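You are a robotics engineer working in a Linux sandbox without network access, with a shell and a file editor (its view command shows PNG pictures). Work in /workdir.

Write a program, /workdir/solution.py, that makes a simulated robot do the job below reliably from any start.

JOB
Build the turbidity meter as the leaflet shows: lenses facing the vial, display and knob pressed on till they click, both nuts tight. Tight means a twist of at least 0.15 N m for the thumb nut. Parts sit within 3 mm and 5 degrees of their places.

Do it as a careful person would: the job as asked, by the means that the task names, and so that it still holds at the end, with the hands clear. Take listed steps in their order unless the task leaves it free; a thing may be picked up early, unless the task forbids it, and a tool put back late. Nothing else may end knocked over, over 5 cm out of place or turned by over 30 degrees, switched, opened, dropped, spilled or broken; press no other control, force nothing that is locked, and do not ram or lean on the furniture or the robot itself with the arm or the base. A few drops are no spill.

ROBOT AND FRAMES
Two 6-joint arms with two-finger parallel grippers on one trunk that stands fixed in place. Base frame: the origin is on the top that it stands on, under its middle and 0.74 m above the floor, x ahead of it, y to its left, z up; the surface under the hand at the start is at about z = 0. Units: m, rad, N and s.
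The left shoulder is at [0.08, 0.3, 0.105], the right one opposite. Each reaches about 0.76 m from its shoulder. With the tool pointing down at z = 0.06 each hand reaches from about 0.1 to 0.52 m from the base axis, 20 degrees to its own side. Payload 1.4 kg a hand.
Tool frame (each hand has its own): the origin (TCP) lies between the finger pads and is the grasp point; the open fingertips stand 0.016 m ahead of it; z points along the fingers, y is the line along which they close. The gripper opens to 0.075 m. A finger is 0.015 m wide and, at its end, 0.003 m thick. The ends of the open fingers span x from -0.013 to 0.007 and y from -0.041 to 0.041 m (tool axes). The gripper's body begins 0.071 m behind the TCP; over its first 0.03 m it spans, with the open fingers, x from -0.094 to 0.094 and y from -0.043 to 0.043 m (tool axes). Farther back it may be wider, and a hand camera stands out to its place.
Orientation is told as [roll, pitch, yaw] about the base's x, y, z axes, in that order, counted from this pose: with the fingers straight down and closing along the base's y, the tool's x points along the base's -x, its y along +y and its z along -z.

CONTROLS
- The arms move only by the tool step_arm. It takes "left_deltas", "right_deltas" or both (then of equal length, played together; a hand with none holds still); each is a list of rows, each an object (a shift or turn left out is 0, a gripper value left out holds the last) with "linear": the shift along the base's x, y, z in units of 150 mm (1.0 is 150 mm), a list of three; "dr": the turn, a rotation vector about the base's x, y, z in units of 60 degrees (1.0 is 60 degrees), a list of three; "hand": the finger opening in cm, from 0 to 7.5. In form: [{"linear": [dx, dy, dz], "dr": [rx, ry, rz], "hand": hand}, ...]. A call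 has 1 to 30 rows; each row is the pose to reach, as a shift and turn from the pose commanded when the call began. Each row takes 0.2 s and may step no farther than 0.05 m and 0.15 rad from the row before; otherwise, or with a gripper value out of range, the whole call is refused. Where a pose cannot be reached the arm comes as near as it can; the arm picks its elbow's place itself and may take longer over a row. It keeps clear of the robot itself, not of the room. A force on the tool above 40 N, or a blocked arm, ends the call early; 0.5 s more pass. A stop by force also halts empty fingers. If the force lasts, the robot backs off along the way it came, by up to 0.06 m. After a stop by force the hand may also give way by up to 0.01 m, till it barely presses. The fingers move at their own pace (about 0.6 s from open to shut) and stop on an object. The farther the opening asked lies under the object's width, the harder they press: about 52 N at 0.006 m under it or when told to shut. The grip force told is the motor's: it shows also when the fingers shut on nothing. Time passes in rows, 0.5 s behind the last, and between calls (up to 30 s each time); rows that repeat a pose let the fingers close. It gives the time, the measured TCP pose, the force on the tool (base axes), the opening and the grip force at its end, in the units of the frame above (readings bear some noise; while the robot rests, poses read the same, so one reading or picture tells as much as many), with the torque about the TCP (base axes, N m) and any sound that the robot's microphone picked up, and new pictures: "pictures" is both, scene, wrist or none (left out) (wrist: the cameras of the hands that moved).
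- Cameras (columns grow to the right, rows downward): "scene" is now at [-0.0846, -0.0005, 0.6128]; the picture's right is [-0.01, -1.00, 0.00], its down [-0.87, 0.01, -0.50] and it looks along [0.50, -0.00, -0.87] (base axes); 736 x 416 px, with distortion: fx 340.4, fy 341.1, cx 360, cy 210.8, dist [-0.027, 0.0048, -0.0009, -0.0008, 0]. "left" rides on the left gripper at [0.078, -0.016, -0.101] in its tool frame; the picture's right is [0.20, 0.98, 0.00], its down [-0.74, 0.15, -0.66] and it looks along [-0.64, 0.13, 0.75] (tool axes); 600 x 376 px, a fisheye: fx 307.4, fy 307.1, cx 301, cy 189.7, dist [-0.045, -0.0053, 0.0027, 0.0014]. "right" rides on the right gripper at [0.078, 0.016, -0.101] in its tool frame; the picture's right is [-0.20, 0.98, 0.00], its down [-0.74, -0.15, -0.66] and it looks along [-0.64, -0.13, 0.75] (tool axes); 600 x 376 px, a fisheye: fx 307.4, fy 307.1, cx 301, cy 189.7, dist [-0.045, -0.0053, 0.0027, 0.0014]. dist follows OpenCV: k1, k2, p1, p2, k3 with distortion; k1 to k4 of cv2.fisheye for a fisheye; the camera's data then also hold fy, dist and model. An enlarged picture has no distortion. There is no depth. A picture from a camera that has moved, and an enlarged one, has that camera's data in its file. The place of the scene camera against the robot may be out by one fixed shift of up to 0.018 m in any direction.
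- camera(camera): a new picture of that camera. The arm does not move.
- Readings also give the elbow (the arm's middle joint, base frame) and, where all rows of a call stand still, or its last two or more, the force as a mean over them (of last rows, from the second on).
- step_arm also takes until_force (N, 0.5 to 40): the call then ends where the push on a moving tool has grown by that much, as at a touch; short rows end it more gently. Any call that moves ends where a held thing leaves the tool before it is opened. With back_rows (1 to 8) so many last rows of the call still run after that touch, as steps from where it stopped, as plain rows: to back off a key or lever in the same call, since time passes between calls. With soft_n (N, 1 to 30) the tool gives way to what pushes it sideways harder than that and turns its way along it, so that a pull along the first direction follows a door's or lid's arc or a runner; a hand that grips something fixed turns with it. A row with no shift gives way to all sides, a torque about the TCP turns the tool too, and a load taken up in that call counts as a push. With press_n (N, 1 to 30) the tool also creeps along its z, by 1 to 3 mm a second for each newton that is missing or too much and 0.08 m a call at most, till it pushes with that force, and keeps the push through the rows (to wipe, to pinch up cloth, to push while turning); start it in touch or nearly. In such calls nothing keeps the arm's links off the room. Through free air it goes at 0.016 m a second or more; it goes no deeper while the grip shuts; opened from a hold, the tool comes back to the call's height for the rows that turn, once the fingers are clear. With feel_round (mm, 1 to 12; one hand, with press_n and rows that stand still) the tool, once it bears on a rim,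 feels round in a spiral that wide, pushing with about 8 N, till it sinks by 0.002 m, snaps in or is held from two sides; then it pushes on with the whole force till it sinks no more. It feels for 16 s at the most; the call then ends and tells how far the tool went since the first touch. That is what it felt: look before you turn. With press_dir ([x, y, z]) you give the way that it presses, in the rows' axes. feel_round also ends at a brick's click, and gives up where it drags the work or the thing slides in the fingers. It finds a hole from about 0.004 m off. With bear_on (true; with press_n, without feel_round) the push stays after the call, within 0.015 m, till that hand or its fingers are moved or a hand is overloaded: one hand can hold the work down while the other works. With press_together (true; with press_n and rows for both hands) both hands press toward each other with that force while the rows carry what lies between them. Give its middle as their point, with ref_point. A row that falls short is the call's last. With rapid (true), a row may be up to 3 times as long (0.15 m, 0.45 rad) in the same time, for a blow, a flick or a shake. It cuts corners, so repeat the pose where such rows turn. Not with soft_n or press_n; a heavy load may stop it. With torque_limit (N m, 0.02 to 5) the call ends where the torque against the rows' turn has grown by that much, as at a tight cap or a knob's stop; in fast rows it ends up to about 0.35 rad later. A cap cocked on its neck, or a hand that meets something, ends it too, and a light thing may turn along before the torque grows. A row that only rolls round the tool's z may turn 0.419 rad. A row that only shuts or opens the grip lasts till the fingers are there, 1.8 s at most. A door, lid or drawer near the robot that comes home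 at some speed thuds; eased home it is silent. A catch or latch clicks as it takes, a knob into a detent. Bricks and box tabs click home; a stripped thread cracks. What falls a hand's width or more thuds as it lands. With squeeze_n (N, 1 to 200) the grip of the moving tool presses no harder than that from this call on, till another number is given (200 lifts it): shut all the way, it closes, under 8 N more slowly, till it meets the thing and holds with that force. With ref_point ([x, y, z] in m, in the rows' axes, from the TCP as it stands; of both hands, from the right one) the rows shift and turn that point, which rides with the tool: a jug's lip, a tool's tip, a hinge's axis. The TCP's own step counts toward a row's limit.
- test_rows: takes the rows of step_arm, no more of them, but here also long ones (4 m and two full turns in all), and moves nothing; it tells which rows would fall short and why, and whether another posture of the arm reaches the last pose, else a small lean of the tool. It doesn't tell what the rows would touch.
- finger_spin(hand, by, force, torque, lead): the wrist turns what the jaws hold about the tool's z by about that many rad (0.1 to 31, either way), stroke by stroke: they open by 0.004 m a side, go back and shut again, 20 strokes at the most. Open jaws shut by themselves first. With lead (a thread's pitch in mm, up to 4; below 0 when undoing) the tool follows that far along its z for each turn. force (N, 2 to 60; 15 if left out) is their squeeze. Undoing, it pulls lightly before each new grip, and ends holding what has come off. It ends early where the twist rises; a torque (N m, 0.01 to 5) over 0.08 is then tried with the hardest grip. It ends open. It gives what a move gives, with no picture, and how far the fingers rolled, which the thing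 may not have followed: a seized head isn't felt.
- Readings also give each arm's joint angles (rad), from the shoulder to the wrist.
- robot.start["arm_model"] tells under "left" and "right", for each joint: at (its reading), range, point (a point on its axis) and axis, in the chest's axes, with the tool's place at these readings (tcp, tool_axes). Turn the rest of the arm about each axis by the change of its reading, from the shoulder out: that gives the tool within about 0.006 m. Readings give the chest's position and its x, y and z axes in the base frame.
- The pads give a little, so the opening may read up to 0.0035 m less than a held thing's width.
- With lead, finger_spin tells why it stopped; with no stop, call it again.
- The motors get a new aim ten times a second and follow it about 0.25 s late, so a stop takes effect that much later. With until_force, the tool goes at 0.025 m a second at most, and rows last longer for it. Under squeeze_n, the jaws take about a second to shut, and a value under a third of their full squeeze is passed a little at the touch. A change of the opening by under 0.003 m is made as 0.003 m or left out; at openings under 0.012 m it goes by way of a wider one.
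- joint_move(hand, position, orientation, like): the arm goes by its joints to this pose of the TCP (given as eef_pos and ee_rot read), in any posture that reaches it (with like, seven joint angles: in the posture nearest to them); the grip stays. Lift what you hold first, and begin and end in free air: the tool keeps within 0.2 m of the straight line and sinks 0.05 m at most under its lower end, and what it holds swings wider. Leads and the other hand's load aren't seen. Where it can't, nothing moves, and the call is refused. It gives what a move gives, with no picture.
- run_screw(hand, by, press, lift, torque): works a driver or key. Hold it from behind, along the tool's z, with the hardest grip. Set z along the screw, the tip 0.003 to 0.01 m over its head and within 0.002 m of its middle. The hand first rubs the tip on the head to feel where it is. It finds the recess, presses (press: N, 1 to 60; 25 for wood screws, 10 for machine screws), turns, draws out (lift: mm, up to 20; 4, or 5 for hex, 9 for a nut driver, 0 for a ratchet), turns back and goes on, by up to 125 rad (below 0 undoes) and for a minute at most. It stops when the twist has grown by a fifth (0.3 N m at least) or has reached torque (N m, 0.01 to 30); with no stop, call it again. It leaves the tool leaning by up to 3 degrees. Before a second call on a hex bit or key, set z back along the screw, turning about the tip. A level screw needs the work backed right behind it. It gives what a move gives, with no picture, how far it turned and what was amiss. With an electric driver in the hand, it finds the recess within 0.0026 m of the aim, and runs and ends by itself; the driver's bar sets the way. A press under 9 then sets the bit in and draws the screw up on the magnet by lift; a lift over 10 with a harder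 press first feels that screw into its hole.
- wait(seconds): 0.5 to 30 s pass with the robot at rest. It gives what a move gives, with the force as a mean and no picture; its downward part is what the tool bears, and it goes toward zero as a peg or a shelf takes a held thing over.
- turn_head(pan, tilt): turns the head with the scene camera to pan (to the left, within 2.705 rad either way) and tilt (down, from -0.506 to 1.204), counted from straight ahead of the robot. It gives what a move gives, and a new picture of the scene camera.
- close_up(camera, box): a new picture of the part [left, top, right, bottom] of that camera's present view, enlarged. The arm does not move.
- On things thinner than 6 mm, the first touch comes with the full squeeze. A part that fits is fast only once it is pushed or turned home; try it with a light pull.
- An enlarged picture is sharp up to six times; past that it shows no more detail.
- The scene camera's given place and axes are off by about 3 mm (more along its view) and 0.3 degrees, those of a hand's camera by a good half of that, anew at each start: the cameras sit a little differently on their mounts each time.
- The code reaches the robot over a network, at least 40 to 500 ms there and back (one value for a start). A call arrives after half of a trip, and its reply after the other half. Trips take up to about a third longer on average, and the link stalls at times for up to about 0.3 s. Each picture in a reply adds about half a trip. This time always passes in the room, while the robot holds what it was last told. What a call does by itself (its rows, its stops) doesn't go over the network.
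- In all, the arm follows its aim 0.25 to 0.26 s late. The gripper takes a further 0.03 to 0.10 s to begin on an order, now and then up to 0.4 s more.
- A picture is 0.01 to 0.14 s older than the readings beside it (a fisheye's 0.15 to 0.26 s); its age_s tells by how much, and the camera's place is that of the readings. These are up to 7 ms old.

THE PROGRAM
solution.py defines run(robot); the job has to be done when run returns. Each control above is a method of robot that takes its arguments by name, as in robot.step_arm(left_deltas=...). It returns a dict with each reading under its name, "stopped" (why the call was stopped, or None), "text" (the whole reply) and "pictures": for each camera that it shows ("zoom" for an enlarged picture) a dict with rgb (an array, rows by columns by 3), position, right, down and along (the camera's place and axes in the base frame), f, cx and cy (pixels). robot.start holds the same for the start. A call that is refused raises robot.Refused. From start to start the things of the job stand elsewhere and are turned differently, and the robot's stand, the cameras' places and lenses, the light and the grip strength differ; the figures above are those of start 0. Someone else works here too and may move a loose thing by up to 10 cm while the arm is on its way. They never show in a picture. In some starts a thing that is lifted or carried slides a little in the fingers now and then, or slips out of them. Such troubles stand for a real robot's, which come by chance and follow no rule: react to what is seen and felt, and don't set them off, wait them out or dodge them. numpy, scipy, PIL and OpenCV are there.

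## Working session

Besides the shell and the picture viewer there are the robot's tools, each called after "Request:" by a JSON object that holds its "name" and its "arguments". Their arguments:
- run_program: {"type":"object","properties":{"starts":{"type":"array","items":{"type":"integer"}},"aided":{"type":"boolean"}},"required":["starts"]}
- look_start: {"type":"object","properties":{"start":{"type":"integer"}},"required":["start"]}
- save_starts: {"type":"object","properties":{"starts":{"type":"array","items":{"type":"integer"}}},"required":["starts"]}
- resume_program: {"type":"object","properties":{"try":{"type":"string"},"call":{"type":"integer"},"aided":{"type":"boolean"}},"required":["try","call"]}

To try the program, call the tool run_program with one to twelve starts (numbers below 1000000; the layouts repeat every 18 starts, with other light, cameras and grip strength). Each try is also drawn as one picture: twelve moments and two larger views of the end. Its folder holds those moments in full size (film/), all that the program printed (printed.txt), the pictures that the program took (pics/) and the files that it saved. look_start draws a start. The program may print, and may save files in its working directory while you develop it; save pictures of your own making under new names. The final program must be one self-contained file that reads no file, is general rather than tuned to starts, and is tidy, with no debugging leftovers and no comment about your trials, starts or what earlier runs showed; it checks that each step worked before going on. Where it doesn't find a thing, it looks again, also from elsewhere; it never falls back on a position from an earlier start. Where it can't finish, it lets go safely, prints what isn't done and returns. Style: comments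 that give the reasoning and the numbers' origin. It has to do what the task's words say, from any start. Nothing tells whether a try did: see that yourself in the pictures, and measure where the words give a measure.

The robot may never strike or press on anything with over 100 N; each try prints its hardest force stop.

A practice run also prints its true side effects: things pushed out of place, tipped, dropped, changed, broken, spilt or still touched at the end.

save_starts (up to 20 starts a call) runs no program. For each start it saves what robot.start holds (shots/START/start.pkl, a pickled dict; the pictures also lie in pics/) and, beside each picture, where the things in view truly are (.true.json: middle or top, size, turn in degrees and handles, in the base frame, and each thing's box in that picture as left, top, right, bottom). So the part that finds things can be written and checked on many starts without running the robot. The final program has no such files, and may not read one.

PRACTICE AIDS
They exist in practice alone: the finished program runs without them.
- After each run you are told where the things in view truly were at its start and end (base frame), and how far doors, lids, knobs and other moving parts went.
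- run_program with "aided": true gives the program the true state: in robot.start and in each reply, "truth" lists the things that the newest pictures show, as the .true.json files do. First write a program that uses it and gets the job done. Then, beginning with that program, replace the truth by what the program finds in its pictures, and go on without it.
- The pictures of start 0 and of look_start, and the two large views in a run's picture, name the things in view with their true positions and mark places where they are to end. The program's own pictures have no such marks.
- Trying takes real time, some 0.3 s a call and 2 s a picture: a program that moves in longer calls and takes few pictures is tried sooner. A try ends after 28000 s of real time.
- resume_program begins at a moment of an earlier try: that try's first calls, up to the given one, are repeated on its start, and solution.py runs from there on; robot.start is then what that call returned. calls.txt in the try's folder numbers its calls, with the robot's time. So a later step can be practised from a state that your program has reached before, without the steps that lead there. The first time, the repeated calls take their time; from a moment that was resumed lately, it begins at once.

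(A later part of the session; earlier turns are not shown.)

Request:
{"name": "run_program", "arguments": {"starts": [3,7,12,8], "aided": true}}

```text
start 3: the program ran to its end; ended at 424 s after 294 calls; force stops 0; side effects: met cover is still touched; picture: runs/013_start3/film.png
truly, at the start (base frame, m): meter chassis middle [0.179, 0.036, 0.032], turned 85.0 degrees; optics block middle [0.246, 0.256, 0.01], turned 160.0 degrees; lamp card middle [0.466, 0.137, 0.017], turned -119.0 degrees; beam sensor card middle [0.29, 0.172, 0.017], turned -112.0 degrees; scatter sensor card middle [0.413, 0.302, 0.017], turned -83.0 degrees; main board middle [0.286, 0.066, 0.025], turned 60.0 degrees; battery pack middle [0.46, -0.257, 0.011], turned 38.0 degrees; meter cover middle [0.322, -0.264, 0.023], turned 49.0 degrees; measuring vial middle [0.38, 0.132, 0.031], turned -24.0 degrees; light hood middle [0.511, 0.314, 0.017], turned 117.0 degrees; display module middle [0.402, -0.02, 0.007], turned -145.0 degrees; thumb nut middle [0.328, -0.03, 0.009], turned -102.0 degrees; thumb nut middle [0.476, 0.177, 0.009], turned -167.0 degrees; reading knob middle [0.454, 0.02, 0.009], turned 136.0 degrees; knurled rotor nut middle [0.37, -0.455, 0.007], turned 90.0 degrees; rotor plate middle [0.28, -0.47, 0.004], turned -95.0 degrees
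truly, at the end (base frame, m): meter chassis middle [0.179, 0.036, 0.032], turned 85.0 degrees; optics block middle [0.175, -0.012, 0.022], turned 85.0 degrees; lamp card middle [0.179, -0.034, 0.032], turned 175.0 degrees; beam sensor card middle [0.183, 0.008, 0.032], turned -5.0 degrees; scatter sensor card middle [0.161, -0.011, 0.032], turned 85.0 degrees; main board middle [0.181, 0.054, 0.037], turned 85.0 degrees; battery pack middle [0.185, 0.104, 0.023], turned 85.0 degrees; meter cover middle [0.043, -0.54, 0.187], turned -100.0 degrees; measuring vial middle [0.38, 0.132, 0.031], turned -24.0 degrees; light hood middle [0.511, 0.314, 0.017], turned 117.0 degrees; display module middle [0.18, 0.044, 0.04], turned 85.0 degrees; thumb nut middle [0.328, -0.03, 0.009], turned -102.0 degrees; thumb nut middle [0.476, 0.177, 0.009], turned -167.0 degrees; reading knob middle [0.454, 0.02, 0.009], turned 136.0 degrees; pump rotor middle [0.275, -0.56, 0.016], turned -84.0 degrees; rotor plate middle [0.28, -0.47, 0.004], turned -95.0 degrees

start 7: the program ran to its end; ended at 355 s after 291 calls; force stops 0; side effects: met cover is still touched; picture: runs/013_start7/film.png
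truly, at the start (base frame, m): meter chassis middle [0.299, 0.175, 0.032], turned -89.0 degrees; optics block middle [0.482, 0.443, 0.01], turned -107.0 degrees; lamp card middle [0.235, 0.316, 0.017], turned -50.0 degrees; beam sensor card middle [0.241, 0.262, 0.017], turned -91.0 degrees; scatter sensor card middle [0.274, 0.318, 0.017], turned -116.0 degrees; main board middle [0.377, -0.119, 0.025], turned 97.0 degrees; battery pack middle [0.476, 0.161, 0.011], turned 161.0 degrees; meter cover middle [0.405, 0.154, 0.023], turned -93.0 degrees; measuring vial middle [0.369, 0.464, 0.031], turned 134.0 degrees; light hood middle [0.446, 0.308, 0.017], turned 159.0 degrees; display module middle [0.197, 0.202, 0.007], turned 169.0 degrees; thumb nut middle [0.142, 0.038, 0.009], turned 146.0 degrees; thumb nut middle [0.226, 0.046, 0.009], turned 76.0 degrees; reading knob middle [0.333, 0.007, 0.009], turned -180.0 degrees; knurled rotor nut middle [0.37, -0.355, 0.007], turned 90.0 degrees; nylon roller middle [0.42, -0.42, 0.009], turned -90.0 degrees
truly, at the end (base frame, m): meter chassis middle [0.298, 0.175, 0.032], turned -89.0 degrees; optics block middle [0.298, 0.223, 0.022], turned -89.0 degrees; lamp card middle [0.292, 0.244, 0.032], turned 1.0 degrees; beam sensor card middle [0.292, 0.202, 0.032], turned -179.0 degrees; scatter sensor card middle [0.313, 0.223, 0.032], turned -89.0 degrees; main board middle [0.299, 0.158, 0.037], turned -89.0 degrees; battery pack middle [0.299, 0.107, 0.023], turned 91.0 degrees; meter cover middle [0.009, 0.552, 0.194], turned 92.0 degrees; measuring vial middle [0.369, 0.464, 0.031], turned 134.0 degrees; light hood middle [0.446, 0.308, 0.017], turned 159.0 degrees; display module middle [0.299, 0.168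, 0.04], turned -89.0 degrees; thumb nut middle [0.142, 0.038, 0.009], turned 146.0 degrees; thumb nut middle [0.226, 0.046, 0.009], turned 76.0 degrees; reading knob middle [0.333, 0.007, 0.009], turned -180.0 degrees; pump rotor middle [0.275, -0.46, 0.016], turned -84.0 degrees; rotor plate middle [0.28, -0.37, 0.004], turned -95.0 degrees

start 12: the program ran to its end; ended at 757 s after 542 calls; force stops 0; side effects: none; picture: runs/013_start12/film.png
truly, at the start (base frame, m): meter chassis middle [0.238, 0.07, 0.032], turned 17.0 degrees; optics block middle [0.177, -0.053, 0.01], turned 169.0 degrees; lamp card middle [0.41, 0.003, 0.017], turned -113.0 degrees; beam sensor card middle [0.405, 0.108, 0.017], turned -107.0 degrees; scatter sensor card middle [0.287, 0.186, 0.017], turned -58.0 degrees; main board middle [0.214, -0.245, 0.025], turned 64.0 degrees; battery pack middle [0.266, -0.09, 0.011], turned -179.0 degrees; meter cover middle [0.378, -0.17, 0.023], turned -85.0 degrees; measuring vial middle [0.224, 0.209, 0.031], turned 8.0 degrees; light hood middle [0.286, 0.295, 0.017], turned 158.0 degrees; display module middle [0.272, -0.389, 0.007], turned 164.0 degrees; thumb nut middle [0.467, -0.261, 0.009], turned 15.0 degrees; thumb nut middle [0.518, -0.281, 0.009], turned -147.0 degrees; reading knob middle [0.075, -0.052, 0.009], turned -145.0 degrees; knurled rotor nut middle [0.37, -0.555, 0.007], turned 90.0 degrees; meter leaflet middle [0.568, 0.032, 0.133], turned -91.0 degrees
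truly, at the end (base frame, m): meter chassis middle [0.238, 0.069, 0.032], turned 17.0 degrees; optics block middle [0.192, 0.054, 0.022], turned 17.0 degrees; lamp card middle [0.174, 0.042, 0.032], turned 107.0 degrees; scatter sensor card middle [0.188, 0.068, 0.032], turned 17.0 degrees; main board middle [0.255, 0.074, 0.037], turned 18.0 degrees; meter cover middle [0.237, 0.068, 0.035], turned 18.0 degrees; measuring vial middle [0.224, 0.209, 0.031], turned 8.0 degrees; light hood middle [0.286, 0.295, 0.017], turned 158.0 degrees; display module middle [0.246, 0.071, 0.04], turned 18.0 degrees; thumb nut middle [0.037, 0.218, 0.012], turned 140.0 degrees; thumb nut middle [0.325, 0.096, 0.065], turned -155.0 degrees; reading knob middle [0.075, -0.052, 0.009], turned -145.0 degrees; rotor plate middle [0.28, -0.57, 0.004], turned -95.0 degrees; pump rotor middle [0.275, -0.66, 0.016], turned -84.0 degrees; nylon roller middle [0.36, -0.62, 0.009], turned -90.0 degrees; knurled rotor nut middle [0.37, -0.555, 0.007], turned 90.0 degrees

start 8: the program ran to its end; ended at 1190 s after 725 calls; force stops 0; side effects: none; picture: runs/013_start8/film.png
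truly, at the start (base frame, m): meter chassis middle [0.201, -0.05, 0.032], turned 162.0 degrees; optics block middle [0.267, 0.132, 0.01], turned 166.0 degrees; lamp card middle [0.475, 0.135, 0.017], turned -76.0 degrees; beam sensor card middle [0.377, 0.275, 0.017], turned -88.0 degrees; scatter sensor card middle [0.23, 0.192, 0.017], turned -56.0 degrees; main board middle [0.368, -0.294, 0.025], turned 154.0 degrees; battery pack middle [0.36, 0.147, 0.011], turned -64.0 degrees; meter cover middle [0.388, 0.006, 0.023], turned -100.0 degrees; measuring vial middle [0.292, 0.301, 0.031], turned -11.0 degrees; light hood middle [0.259, 0.378, 0.017], turned 137.0 degrees; display module middle [0.169, 0.076, 0.007], turned -9.0 degrees; thumb nut middle [0.283, 0.061, 0.009], turned 139.0 degrees; thumb nut middle [0.433, -0.147, 0.009], turned 131.0 degrees; reading knob middle [0.303, -0.171, 0.009], turned 5.0 degrees; knurled rotor nut middle [0.37, -0.455, 0.007], turned 90.0 degrees; rotor plate middle [0.28, -0.47, 0.004], turned -95.0 degrees
truly, at the end (base frame, m): meter chassis middle [0.2, -0.05, 0.032], turned 162.0 degrees; main board middle [0.183, -0.044, 0.037], turned 162.0 degrees; meter cover middle [0.2, -0.05, 0.035], turned 161.0 degrees; light hood middle [0.247, -0.06, 0.068], turned 61.0 degrees; display module middle [0.192, -0.047, 0.04], turned 161.0 degrees; thumb nut middle [0.287, -0.079, 0.06], turned 71.0 degrees; thumb nut middle [0.114, -0.021, 0.066], turned -157.0 degrees; reading knob middle [0.165, -0.038, 0.061], turned 62.0 degrees; pump rotor middle [0.275, -0.56, 0.016], turned -84.0 degrees; rotor plate middle [0.28, -0.47, 0.004], turned -95.0 degrees; nylon roller middle [0.36, -0.52, 0.009], turned -90.0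 degrees; nylon roller middle [0.36, -0.58, 0.009], turned -90.0 degrees; knurled rotor nut middle [0.37, -0.455, 0.007], turned 90.0 degrees; nylon roller middle [0.42, -0.52, 0.009], turned -90.0 degrees; nylon roller middle [0.42, -0.58, 0.009], turned -90.0 degrees
```

```bash
cd /workdir; ls; ls runs | tail -20; wc -l src/*.py dev/*.py; for s in 3 7; do echo "== $s"; tail -25 runs/013_start$s/log.txt | cut -c1-220; done
```

```text
__pycache__
dev
pics
runs
shots
solution.py
src
start0
005_start8
006_start3
007_start13
007_start2
007_start5
007_start8
008_start0
008_start8
009_start1
010_start10
010_start8
011_start8
012_start12
012_start3
012_start5
012_start7
013_start12
013_start3
013_start7
013_start8
   156 src/a_geometry.py
   194 src/b_solids.py
   150 src/c_parts.py
   161 src/d_fitting.py
   229 src/e_arms.py
   137 src/f_bench.py
   253 src/g_planning.py
    77 src/h_handling.py
   122 src/i_building.py
    13 dev/calan.py
    29 dev/calan2.py
    14 dev/calan3.py
    32 dev/calfit.py
    20 dev/ck.py
    29 dev/dv.py
    58 dev/e1.py
    31 dev/e2.py
    78 dev/e3.py
    29 dev/e4.py
    79 dev/e5.py
    75 dev/e6.py
    25 dev/ffit.py
    48 dev/ffit2.py
     9 dev/hand.py
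    11 dev/leaf.py
   101 dev/mfit.py
    22 dev/offline.py
    17 dev/pal.py
    19 dev/plantest.py
    24 dev/rect.py
    12 dev/sheet.py
    13 dev/show.py
    58 dev/tail.py
    24 dev/why.py
    83 dev/xlib.py
  2432 total
== 3
    self.sight(move)
    ~~~~~~~~~~^^^^^^
  File "solution.py", line 1412, in sight
    self.check_grip(arm, pictures[1])
    ~~~~~~~~~~~~~~~^^^^^^^^^^^^^^^^^^
  File "solution.py", line 1339, in check_grip
    raise Trouble(f'the {arm.held.kind} is not in the hand')
<run_path>.Trouble: the cover is not in the hand

#292 t=420 step r n=30 [ 291.7 -491.   190.9] F [-0.2 -0.1 -2.1] Tz 0.01 w 59.4 55.0  
#293 t=424 step r n=16 [  28.4 -545.1  201.6] F [-0.2  0.1 -0.1] Tz 0.01 w 59.4 54.8  
   TRUTH chassis [0.179, 0.036, 0.032] in chassis [-0.  0. 32.] foot 0.0 yaw 0.0 tilt 0
   TRUTH block [0.175, -0.012, 0.022] in chassis [-48.2  -0.2  22. ] foot 12.5 yaw 0.0 tilt 0
   TRUTH lamp [0.179, -0.034, 0.032] in chassis [-69.7  -6.1  32. ] foot 15.5 yaw 90.0 tilt 0
   TRUTH beam [0.183, 0.008, 0.032] in chassis [-27.5  -6.4  32. ] foot 15.5 yaw -90.0 tilt 0
   TRUTH scatter [0.161, -0.011, 0.032] in chassis [-48.4  13.8  32. ] foot 15.5 yaw 0.0 tilt 0
   TRUTH board [0.181, 0.054, 0.037] in chassis [18.1 -0.4 37. ] foot 12.5 yaw 0.0 tilt 0
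   TRUTH battery [0.185, 0.104, 0.023] in chassis [68.3 -0.1 23. ] foot 12.0 yaw 0.0 tilt 0
   TRUTH cover [0.043, -0.54, 0.187] in chassis [-585.7   85.3  187. ] foot 164.0 yaw 175.0 tilt 16
   TRUTH vial [0.38, 0.132, 0.031] in chassis [ 113.2 -191.9   31. ] foot 0.0 yaw -109.0 tilt 0
   TRUTH hood [0.511, 0.314, 0.017] in chassis [ 305.9 -306.5   17. ] foot 0.0 yaw 32.0 tilt 0
   TRUTH display [0.18, 0.044, 0.04] in chassis [ 8.1 -0.3 40. ] foot 33.0 yaw 0.0 tilt 0
   TRUTH nut [0.328, -0.03, 0.009] in chassis [ -52.8 -154.2    9. ] foot 0.0 yaw 173.0 tilt 0
   TRUTH nut [0.476, 0.177, 0.009] in chassis [ 166.3 -283.6    9. ] foot 0.0 yaw 108.0 tilt 0
   TRUTH knob [0.454, 0.02, 0.009] in chassis [   8.  -275.3    9. ] foot 0.5 yaw 51.0 tilt 0
== 7
    self.sight(move)
    ~~~~~~~~~~^^^^^^
  File "solution.py", line 1412, in sight
    self.check_grip(arm, pictures[1])
    ~~~~~~~~~~~~~~~^^^^^^^^^^^^^^^^^^
  File "solution.py", line 1339, in check_grip
    raise Trouble(f'the {arm.held.kind} is not in the hand')
<run_path>.Trouble: the cover is not in the hand

#289 t=353 step l n=30 [110.3 552.5 200.2] F [ 0.6 -0.5 -2.5] Tz -0.01 w 59.2 57.7  
#290 t=355 step l n=6 [ 27.8 543.4 200.7] F [ 0.4  0.5 -0.3] Tz 0.0 w 59.2 58.1  
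   TRUTH chassis [0.298, 0.175, 0.032] in chassis [ 0.  0. 32.] foot -0.0 yaw 0.0 tilt 0
   TRUTH block [0.298, 0.223, 0.022] in chassis [-48.    0.8  22. ] foot 12.5 yaw 0.0 tilt 0
   TRUTH lamp [0.292, 0.244, 0.032] in chassis [-69.1  -4.8  32. ] foot 15.5 yaw 90.0 tilt 0
   TRUTH beam [0.292, 0.202, 0.032] in chassis [-27.1  -5.5  32. ] foot 15.5 yaw -90.0 tilt 0
   TRUTH scatter [0.313, 0.223, 0.032] in chassis [-47.7  15.8  32. ] foot 15.5 yaw 0.0 tilt 0
   TRUTH board [0.299, 0.158, 0.037] in chassis [17.   0.7 37. ] foot 12.5 yaw 0.0 tilt 0
   TRUTH battery [0.299, 0.107, 0.023] in chassis [68.  -0.2 23. ] foot 12.0 yaw -180.0 tilt 0
   TRUTH cover [0.009, 0.552, 0.194] in chassis [-382.  -282.4  194. ] foot 171.0 yaw -179.0 tilt 20
   TRUTH vial [0.369, 0.464, 0.031] in chassis [-287.7   76.    31. ] foot -0.0 yaw -137.0 tilt 0
   TRUTH hood [0.446, 0.308, 0.017] in chassis [-130.4  150.3   17. ] foot -0.0 yaw -112.0 tilt 0
   TRUTH display [0.299, 0.168, 0.04] in chassis [ 7.   0.9 40. ] foot 33.0 yaw 0.0 tilt 2
   TRUTH nut [0.142, 0.038, 0.009] in chassis [ 134.3 -158.4    9. ] foot -0.0 yaw -125.0 tilt 0
   TRUTH nut [0.226, 0.046, 0.009] in chassis [127.7 -74.2   9. ] foot -0.0 yaw 165.0 tilt 0
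   TRUTH knob [0.333, 0.007, 0.009] in chassis [168.6  32.1   9. ] foot 0.5 yaw -91.0 tilt 0
```

```bash
cd /workdir; cat src/a_geometry.py src/b_solids.py src/c_parts.py
```

```text
import itertools

import cv2
import numpy as np
from scipy.spatial import ConvexHull
from scipy.spatial.transform import Rotation

cv2.setNumThreads(1)

# ----------------------------------------------------------------------------
# Geometry. Lengths are in mm and poses are 4 x 4 matrices. A small change of a
# pose is a 6-vector: a shift, and a turn about the pose's own origin, both in
# the parent's axes.
# ----------------------------------------------------------------------------

DEG = np.pi / 180
EYE = np.eye(4)
UP = np.array([0.0, 0.0, 1.0])


def pose(xyz=(0, 0, 0), turn=(0, 0, 0)):
    T = np.eye(4)
    T[:3, :3] = cv2.Rodrigues(np.array(turn, float))[0]
    T[:3, 3] = xyz
    return T


def upright(x=0.0, y=0.0, z=0.0, yaw=0.0):
    return pose((x, y, z), (0, 0, yaw))


def inverse(T):
    out = np.eye(4)
    out[:3, :3] = T[:3, :3].T
    out[:3, 3] = -T[:3, :3].T @ T[:3, 3]
    return out


def apply(T, points):
    return np.asarray(points, float) @ T[:3, :3].T + T[:3, 3]


def changed(T, change):
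    out = pose(T[:3, 3] + change[:3], change[3:])
    out[:3, :3] = out[:3, :3] @ T[:3, :3]
    return out


def difference(A, B):
    """The change that takes pose B to pose A."""
    turn = Rotation.from_matrix(A[:3, :3] @ B[:3, :3].T).as_rotvec()
    return np.r_[A[:3, 3] - B[:3, 3], turn]


def raised(T, height):
    return upright(z=height) @ T


def yaw_of(T):
    return np.arctan2(T[1, 0] - T[0, 1], T[0, 0] + T[1, 1])


def tilt_of(T):
    return np.arccos(np.clip(T[2, 2], -1, 1))


def wrap(angle):
    return (angle + np.pi) % (2 * np.pi) - np.pi


def norm(v):
    return np.linalg.norm(v, axis=-1)


def unit(v):
    return v / (norm(v)[..., None] + 1e-12)


def dot(a, b):
    return (a * b).sum(-1)


def skew(v):
    return np.array([[0, -v[2], v[1]], [v[2], 0, -v[0]], [-v[1], v[0], 0]])


def spread(shift, turn, axes=EYE):
    """Covariance of a pose from its deviations (mm, degrees) along the given axes."""
    S = np.kron(np.eye(2), axes[:3, :3]) * np.r_[np.ones(3) * shift, np.ones(3) * turn * DEG]
    return S @ S.T


def camera_pose(data):
    T = np.eye(4)
    axes = np.array([data['right'], data['down'], data['along']], float).T
    T[:3, :3] = Rotation.from_matrix(axes).as_matrix()
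    T[:3, 3] = 1000 * np.array(data['position'])
    return T


class Picture:
    """One picture with its lens; T is the camera's pose in the frame that is measured in."""

    def __init__(self, data, T):
        self.T = T
        self.rgb = np.asarray(data['rgb'])
        self.f = np.array([data['f'], data.get('fy', data['f'])])
        # Pixel centres lie half a pixel inside the picture's corner.
        self.centre = np.array([data['cx'], data['cy']]) - 0.5
        self.model = data.get('model')
        self.dist = data.get('dist')
        self.size = np.array(self.rgb.shape[1::-1])
        self.pyramid = {}

    @property
    def eye(self):
        return self.T[:3, 3]

    def project(self, points):
        q = (points - self.eye) @ self.T[:3, :3]
        if self.model == 'fisheye':
            r = norm(q[..., :2])[..., None] + 1e-9
            a = np.minimum(np.arctan2(r, q[..., 2:]), 1.5)
            x = q[..., :2] / r * a * np.polyval(np.r_[self.dist[::-1], 1], a * a)
        else:
            x = q[..., :2] / np.maximum(q[..., 2:], 1.0)
            if self.model:
                k1, k2, p1, p2 = self.dist[:4]
                r2 = np.minimum(dot(x, x), 4.0)[..., None]
                p = np.array([p2, p1])
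                x = x * (1 + k1 * r2 + k2 * r2 * r2 + 2 * dot(x, p)[..., None]) + r2 * p
        return x * self.f + self.centre

    def shows(self, pixels, margin=2):
        return np.all((pixels > margin) & (pixels < self.size - 1 - margin), -1)

    def pixel_size(self, point):
        return norm(point - self.eye) / self.f[0]

    def box_round(self, points, margin=4):
        """The close_up box that holds these points."""
        pixels = self.project(np.asarray(points))
        low = np.clip(pixels.min(0) - margin, 0, self.size - 20)
        high = np.clip(pixels.max(0) + margin, low + 20, self.size)
        return [int(v) for v in np.r_[low, high]]

    def colours(self, pixels, level=0):
        """Colours at these (rows, columns, 2) pixels, the picture halved `level` times."""
        if level not in self.pyramid:
            image = cv2.GaussianBlur(self.rgb.astype(np.float32), (0, 0), 0.7)
            for _ in range(level):
                image = cv2.pyrDown(image)
            self.pyramid[level] = image
        at = (pixels / 2 ** level).astype(np.float32)
        return cv2.remap(self.pyramid[level], at, None, cv2.INTER_LINEAR,
                         borderMode=cv2.BORDER_REPLICATE)


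# ----------------------------------------------------------------------------
# Solid models. A part is a few convex solids with holes. Rays cast at them tell
# which edges a camera sees and which colours to expect on either side.
# ----------------------------------------------------------------------------

DARK = 12.0  # added to grey levels before the logarithm, to keep grain in black parts small
TABLE = np.log(np.array([200.0, 162.0, 120.0]) + DARK)


class Solid:
    """`paint` is the colour of an upward face and of a wall, by a table of colour TABLE."""

    def __init__(self, paint, fillet=0.0, holes=(), traced=True):
        self.paint = np.log(np.array(paint, float) + DARK)
        self.fillet, self.holes, self.traced = fillet, holes, traced

    def hit(self, origin, rays):
        """Distance along each ray (inf for a miss) and the colour met there."""
        near, far, flat = self.span(origin, rays)
        colour = self.paint[1 - flat]
        for hole in self.holes:
            enter, leave, _ = hole.span(origin, rays)
            through = (enter - 0.05 <= near) & (near < leave)
            near = np.where(through, leave, near)
            colour[through] = hole.paint[1]
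        return np.where((near < far - 1e-3) & (near > 0), near, np.inf), colour


class Prism(Solid):
    """The convex hull of some corners."""

    def __init__(self, corners, paint, **more):
        super().__init__(paint, **more)
        self.corners = np.array(corners, float)
        planes = ConvexHull(self.corners).equations
        self.planes = planes[np.unique(planes.round(5), axis=0, return_index=True)[1]]

    def span(self, origin, rays):
        slope = rays @ self.planes[:, :3].T + 1e-12
        t = -(self.planes[:, :3] @ origin + self.planes[:, 3]) / slope
        enter = np.where(slope < 0, t, -np.inf)
        near, far = enter.max(1), np.where(slope > 0, t, np.inf).min(1)
        return np.where(near < far, near, np.inf), far, self.planes[enter.argmax(1), 2] > 0.7

    def distance(self, points):
        return (points @ self.planes[:, :3].T + self.planes[:, 3]).max(1)

    def edges(self, step):
        on = np.abs(self.corners @ self.planes[:, :3].T + self.planes[:, 3]) < 1e-3
        for i, j in itertools.combinations(range(len(self.corners)), 2):
            faces = self.planes[on[i] & on[j], :3]
            A, B = self.corners[i], self.corners[j]
            if len(faces) == 2 and norm(B - A) > 1.0:
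                n = max(1, round(norm(B - A) / step))
                # Corners are rounded, so the samples keep away from them.
                share = (np.arange(n) + 1) / (n + 1)
                yield A + np.outer(share, B - A), unit(B - A), faces[0], faces[1], self.fillet, 0


class Cylinder(Solid):
    """Stands on the origin of the frame T."""

    def __init__(self, T, radius, height, paint, **more):
        super().__init__(paint, **more)
        self.T, self.radius, self.height = T, radius, height
        self.corners = apply(T, [(radius * np.cos(a), radius * np.sin(a), z)
                                 for a in np.arange(8) * np.pi / 4 for z in (0, height)])

    def span(self, origin, rays):
        o, d = (origin - self.T[:3, 3]) @ self.T[:3, :3], rays @ self.T[:3, :3] + 1e-12
        a, b = dot(d[:, :2], d[:, :2]), d[:, :2] @ o[:2]
        square = b * b - a * (o[:2] @ o[:2] - self.radius ** 2)
        root = np.sqrt(np.maximum(square, 0))
        low, high = -o[2] / d[:, 2], (self.height - o[2]) / d[:, 2]
        cap, wall = np.minimum(low, high), (-b - root) / a
        near, far = np.maximum(cap, wall), np.minimum(np.maximum(low, high), (root - b) / a)
        return np.where((square > 0) & (near < far), near, np.inf), far, cap > wall

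    def distance(self, points):
        q = (points - self.T[:3, 3]) @ self.T[:3, :3]
        return np.maximum(norm(q[:, :2]) - self.radius, np.maximum(-q[:, 2], q[:, 2] - self.height))

    def edges(self, step):
        R = self.T[:3, :3]
        count = max(12, round(2 * np.pi * self.radius / step))
        angles = np.arange(count) * 2 * np.pi / count
        out = np.stack([np.cos(angles), np.sin(angles), 0 * angles], 1) @ R.T
        for z, side in ((self.height, 1), (0, -1)):
            rim = self.T[:3, 3] + z * R[:, 2] + self.radius * out
            yield rim, np.cross(R[:, 2], out), side * R[:, 2], out, self.fillet, 0
        # The wall is four upright edges, each rounded with the whole radius.
        n = int(self.height / step)
        axis = self.T[:3, 3] + np.outer((np.arange(n) + 1) / (n + 1) * self.height, R[:, 2])
        for i, j in itertools.product((1, -1), repeat=2):
            a, b = i * R[:, 0], j * R[:, 1]
            yield axis + self.radius * (a + b), R[:, 2], a, b, self.radius, 1


def box(x, y, length, width, z0, z1, paint, **more):
    corners = itertools.product((x - length / 2, x + length / 2),
                                (y - width / 2, y + width / 2), (z0, z1))
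    return Prism(list(corners), paint, **more)


def disc(x, y, diameter, z0, z1, paint, **more):
    return Cylinder(upright(x, y, z0), diameter / 2, z1 - z0, paint, **more)


class Shape:
    """The solids of one part, with points every `step` mm along their edges. The edges of a
    glassy one may be lighter or darker than what lies behind them."""

    def __init__(self, solids, step, glassy=False):
        self.solids, self.glassy = solids, glassy
        self.corners = np.vstack([s.corners for s in solids])
        self.low, self.high = self.corners.min(0), self.corners.max(0)
        self.middle = (self.low + self.high) / 2
        self.reach = norm(self.corners - self.middle).max() + 1
        rows = [np.hstack([np.broadcast_to(column, (len(edge[0]), np.shape(column)[-1]))
                           for column in edge[:4] + ([edge[4]], [edge[5]], [piece is not solid])])
                for solid in solids for piece in (solid, *solid.holes) if piece.traced
                for edge in piece.edges(step)]
        self.samples = np.vstack(rows) if rows else np.zeros((0, 15))

    def edges_from(self, eye):
        """Per sample: the sharp edge, where its rounding shows, its way, if it faces the eye, and
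        how vague it is: on a rounded crease, the light decides where the edge appears."""
        sharp, along, a, b = (self.samples[:, i:i + 3] for i in (0, 3, 6, 9))
        fillet, wall, hollow = self.samples[:, 12:13], *(self.samples[:, 13:].T > 0)
        core = sharp - fillet * (a + b)
        sight = eye - core
        sight -= dot(sight, along)[:, None] * along
        # The ray that grazes a rounding touches it a little toward the eye.
        graze = fillet / norm(sight)[:, None]
        sight = unit(sight)
        fa, fb = dot(a, sight)[:, None], dot(b, sight)[:, None]
        outline = fa * fb < 0
        normal = np.where(outline, unit(np.abs(fb) * a + np.abs(fa) * b) + graze * sight, a + b)
        shown = core + fillet * unit(normal)
        facing = outline[:, 0] | (~wall & (hollow | (fa[:, 0] > 0)))
        vague = np.where(outline, 0, 0.5 * fillet)[:, 0]
        return np.where(wall[:, None], shown, sharp), shown, along, facing, vague


def cast(things, eye, rays):
    """Distance and colour that each ray meets among (shape, pose) pairs; else the table's."""
    depth, colour = np.full(len(rays), np.inf), np.tile(TABLE, (len(rays), 1))
    for shape, T in unpacked(things):
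        origin, local = (eye - T[:3, 3]) @ T[:3, :3], rays @ T[:3, :3]
        to_middle = shape.middle - origin
        near = np.flatnonzero(to_middle @ to_middle - (local @ to_middle) ** 2 < shape.reach ** 2)
        for solid in shape.solids if len(near) else ():
            t, paint = solid.hit(origin, local[near])
            first = t < depth[near]
            depth[near[first]], colour[near[first]] = t[first], paint[first]
    return depth, colour


class Group:
    """Several (shape, pose) pairs that move as one; it serves wherever a Shape does."""

    def __init__(self, members):
        self.members, self.glassy = members, False
        self.corners = np.vstack([apply(T, shape.corners) for shape, T in members])
        self.middle = (self.corners.min(0) + self.corners.max(0)) / 2
        self.reach = norm(self.corners - self.middle).max() + 1

    def edges_from(self, eye):
        parts = []
        for shape, T in self.members:
            sharp, shown, along, *rest = shape.edges_from(apply(inverse(T), eye))
            parts.append((apply(T, sharp), apply(T, shown), along @ T[:3, :3].T, *rest))
        return [np.concatenate(column) for column in zip(*parts)]


def unpacked(things):
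    for shape, T in things:
        if isinstance(shape, Group):
            yield from unpacked((member, T @ place) for member, place in shape.members)
        else:
            yield shape, T


def clearance(points, things, far=40.0):
    """The least distance from these points to the things, or `far` if that is less."""
    least = far
    for shape, T in unpacked(things):
        local = (points - T[:3, 3]) @ T[:3, :3]
        local = local[np.all((local > shape.low - least) & (local < shape.high + least), 1)]
        if len(local):
            least = max(0.0, min(least, *(solid.distance(local).min() for solid in shape.solids)))
    return least


# ----------------------------------------------------------------------------
# The meter's parts, measured in close-ups. Each stands on its origin, with its
# axes as they lie in the finished meter (front: -y).
# ----------------------------------------------------------------------------

BLACK = ((64, 59, 57), (44, 38, 33))
PIT = ((18, 16, 14),) * 2
WHITE = ((250, 234, 215), (180, 156, 134))
RED = ((215, 70, 58), (166, 60, 45))
GREEN = ((73, 150, 85), (58, 100, 50))
BLUE = ((64, 110, 180), (58, 74, 115))
GREY = ((160, 150, 148), (100, 92, 88))
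STEEL = ((165, 148, 130), (110, 102, 90))
BRASS = ((167, 116, 33), (150, 95, 30))
ORANGE = ((245, 126, 46), (180, 95, 45))
GOLD = ((235, 190, 65),) * 2
NAVY = ((70, 88, 140), (62, 64, 92))


def mark(x, y, length, width, z, paint):
    return box(x, y, length, width, z, z + 0.05, paint)


def chassis_solids():
    def rim(x, length, width, wall, top, paint):
        return box(x, 0, length + 2 * wall, width + 2 * wall, 12, top, paint, fillet=0.5,
                   holes=[box(x, 0, length, width, 12, top, paint)])
    return [box(0, 0, 204, 60, 0, 12, GREY, fillet=1.0), box(0, -30, 100, 0.1, 2, 11, (BLACK[1],) * 2),
            rim(-48, 59, 47, 2, 16.5, GREY), rim(18, 61, 45, 2, 16.5, GREY),
            rim(68, 25.2, 43.2, 1.8, 19.2, BLACK),
            *(mark(68, y, 8, 5, 12, GOLD) for y in (-12, 12)),
            *(disc(x, 0, 6, 12, 64, STEEL, fillet=1.2) for x in (-91, 91))]


def block_solids():
    holes = [disc(0, -6, 26.6, 3, 19, PIT), box(0, 15.03, 21.15, 9.1, 3, 19, PIT),
             *(box(x, -6, 9.1, 21.15, 3, 19, PIT) for x in (-21.07, 21.07))]
    return [box(0, 0, 58, 46, 0, 19, BLACK, fillet=0.55, holes=holes),
            mark(-21.07, -19.9, 7.33, 4.12, 19, RED), mark(21.07, -19.9, 7.33, 4.12, 19, GREEN),
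            mark(-15.65, 15.02, 7.23, 7.23, 19, BLUE)]


def card_solids(paint, glass):
    face = pose((0, -4.05, 22.9), (np.pi / 2, 0, 0))
    arrow = [(x, y, z) for x, y in ((-4.1, 2.27), (4.1, 2.27), (0, -3.33)) for z in (33, 33.05)]
    return [box(0, 0, 20, 8.1, 0, 33, paint, fillet=1.55), Prism(arrow, WHITE),
            Cylinder(face, 7.03, 0.05, ((200, 175, 152),) * 2), Cylinder(face, 4.2, 0.1, (glass,) * 2)]


def board_solids():
    return [box(0, 0, 60, 44, 0, 7, ((215, 200, 178), (190, 172, 158)), fillet=0.7),
            mark(0, 0, 58.5, 42.5, 7, ((42, 94, 54),) * 2),
            box(-10, 0, 30, 14, 7, 19.7, BLACK, fillet=0.5),
            box(-10, 0, 22, 1, 19.7, 26, BRASS, traced=False),
            box(19.5, 0, 13, 13, 7, 17.5, (STEEL[0], (28, 72, 35)), fillet=0.3),
            disc(19.5, 0, 9.1, 17.5, 39.5, STEEL), disc(19.5, 0, 6, 39.5, 49, STEEL, fillet=1.0),
            box(-15, 14.5, 9.8, 6.9, 7, 9.5, BLACK), box(-14, -14.5, 15.8, 6.8, 7, 9.5, BLACK),
            disc(18, -14, 6, 7, 14.6, NAVY)]


def display_solids():
    return [box(0, 0, 33.8, 29.8, 0, 6.8, BLACK, fillet=0.5), box(0, 0, 34, 30, 6.8, 14, NAVY, fillet=0.95),
            mark(0, 3.48, 31.1, 20.1, 14, ((191, 196, 150),) * 2), mark(0, -11.05, 26.15, 4.17, 14, GOLD)]


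def cover_solids():
    cut = (WHITE[1], (130, 115, 100))
    holes = [disc(-91, 0, 7.7, 36, 39, cut), disc(91, 0, 7.7, 36, 39, cut), disc(37.5, 0, 11.15, 36, 39, cut),
             box(8, 0, 35, 31, 36, 39, cut), disc(-48, -6, 26.7, 36, 39, cut)]
    return [box(0, 0, 204, 60, 36, 39, WHITE, fillet=1.0, holes=holes),
            box(0, 0, 204, 60, 0, 36, ((40, 32, 22), WHITE[1]), fillet=1.0),
            disc(-48, -6, 33, 39, 46, BLACK, fillet=0.5, holes=[disc(-48, -6, 27.5, 39, 46, (BLACK[1],) * 2)]),
            box(0, -30, 198, 0.1, 24, 30, NAVY)]


def nut_solids():
    return [disc(0, 0, 23.9, 7.8, 18, BRASS, fillet=0.4, holes=[disc(0, 0, 6.6, 7.8, 18, ((55, 27, 2),) * 2)]),
            disc(0, 0, 15, 0, 7.8, BRASS, traced=False)]


SHAPES = {
    'chassis': Shape(chassis_solids(), 3),
    'block': Shape(block_solids(), 1.5),
    'lamp': Shape(card_solids(RED, (207, 180, 125)), 1.2),
    'beam': Shape(card_solids(GREEN, (80, 64, 48)), 1.2),
    'scatter': Shape(card_solids(BLUE, (80, 64, 48)), 1.2),
    'board': Shape(board_solids(), 1.5),
    'battery': Shape([box(0, 0, 24, 42, 0, 22, ORANGE, fillet=1.4)], 1.5),
    'display': Shape(display_solids(), 1.5),
    'cover': Shape(cover_solids(), 3),
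    'nut': Shape(nut_solids(), 1),
    'knob': Shape([disc(0, 0, 18.9, 0, 17, BLACK, fillet=1.6), disc(0, 0, 12.85, 17, 17.05, RED)], 1),
    'vial': Shape([disc(0, 0, 24.2, 0, 51, ((164, 135, 101),) * 2),
                   disc(0, 0, 24.8, 51, 62, ((233, 219, 204), (212, 186, 162)), fillet=0.7)], 1.2, True),
    'hood': Shape([disc(0, 0, 40, 0, 34, BLACK, fillet=1.5)], 1.5),
}
PIN = Shape([disc(0, 0, 6, -16, 0, STEEL, fillet=1.1)], 0.6)  # the end of a stud or of the knob's shaft
# An A3 sheet on a stand, leaning back along its x; the origin is the middle of its foot.
LEAFLET = Shape([Prism([(x, y, z) for x, z in ((0, 0), (140, 265), (193, 0)) for y in (-210, 210)],
                       ((225, 210, 195),) * 2)], 6)



class Seat:
    """Where a part belongs: its `places` on the `carrier`. It meets the tight fit `depth` over
    them, and clears everything from the height `free` on."""

    def __init__(self, carrier, places, depth, free=0):
        self.carrier, self.places, self.depth, self.free = carrier, places, depth, max(depth, free)


SEATS = {
    'block': Seat('chassis', [upright(-48, 0, 12)], 4.5),
    'lamp': Seat('block', [upright(-21.07, -6, 3, np.pi / 2)], 16),
    'beam': Seat('block', [upright(21.07, -6, 3, -np.pi / 2)], 16),
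    'scatter': Seat('block', [upright(0, 15.03, 3)], 16),
    'battery': Seat('chassis', [upright(68, 0, 12), upright(68, 0, 12, np.pi)], 7.2),
    'board': Seat('chassis', [upright(18, 0, 12)], 4.5),
    'display': Seat('board', [upright(-10, 0, 19.7)], 6.3),
    'cover': Seat('chassis', [upright(0, 0, 12)], 16, 52),
    'nut': Seat('chassis', [upright(-91, 0, 51), upright(91, 0, 51)], 13),
    'vial': Seat('block', [upright(0, -6, 3)], 16, 43),
    'knob': Seat('board', [upright(19.5, 0, 40)], 9),
    'hood': Seat('cover', [upright(-48, -6, 39)], 7, 26),
}
STEPS = ('block', 'lamp', 'beam', 'scatter', 'battery', 'board', 'display', 'cover', 'nut', 'nut',
         'vial', 'knob', 'hood')


def finger_shape(side):
    """A finger whose pad lies in the plane y = 0 of the tool; rows are z, front, back, pad, two widths."""
    sections = [[(x, side * y, z) for x, y in ((front, pad), (back, pad), (front, thick), (back, thin))]
                for z, front, back, pad, thick, thin in (
                    (16, 4.1, -3.7, 0.3, 2.2, 2.2), (13, 6.9, -6.8, 0.3, 2.6, 2.6),
                    (2, 6.9, -16.7, 0.3, 4.5, 3.3), (-16, 6.9, -30.3, 0.8, 8.0, 3.8),
                    (-56, 6.9, -71, 2.8, 25.2, 5.8))]
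    paint = ((62, 52, 48),) * 2
    return Shape([Prism(sum(sections[:4], []), paint), Prism(sum(sections[3:], []), paint)], 1.5)


FINGERS = {side: finger_shape(side) for side in (1, -1)}


def fingers_at(opening):
    return Group([(shape, upright(y=side * opening / 2)) for side, shape in FINGERS.items()])


ROUND = ('nut', 'knob', 'vial', 'hood')
```

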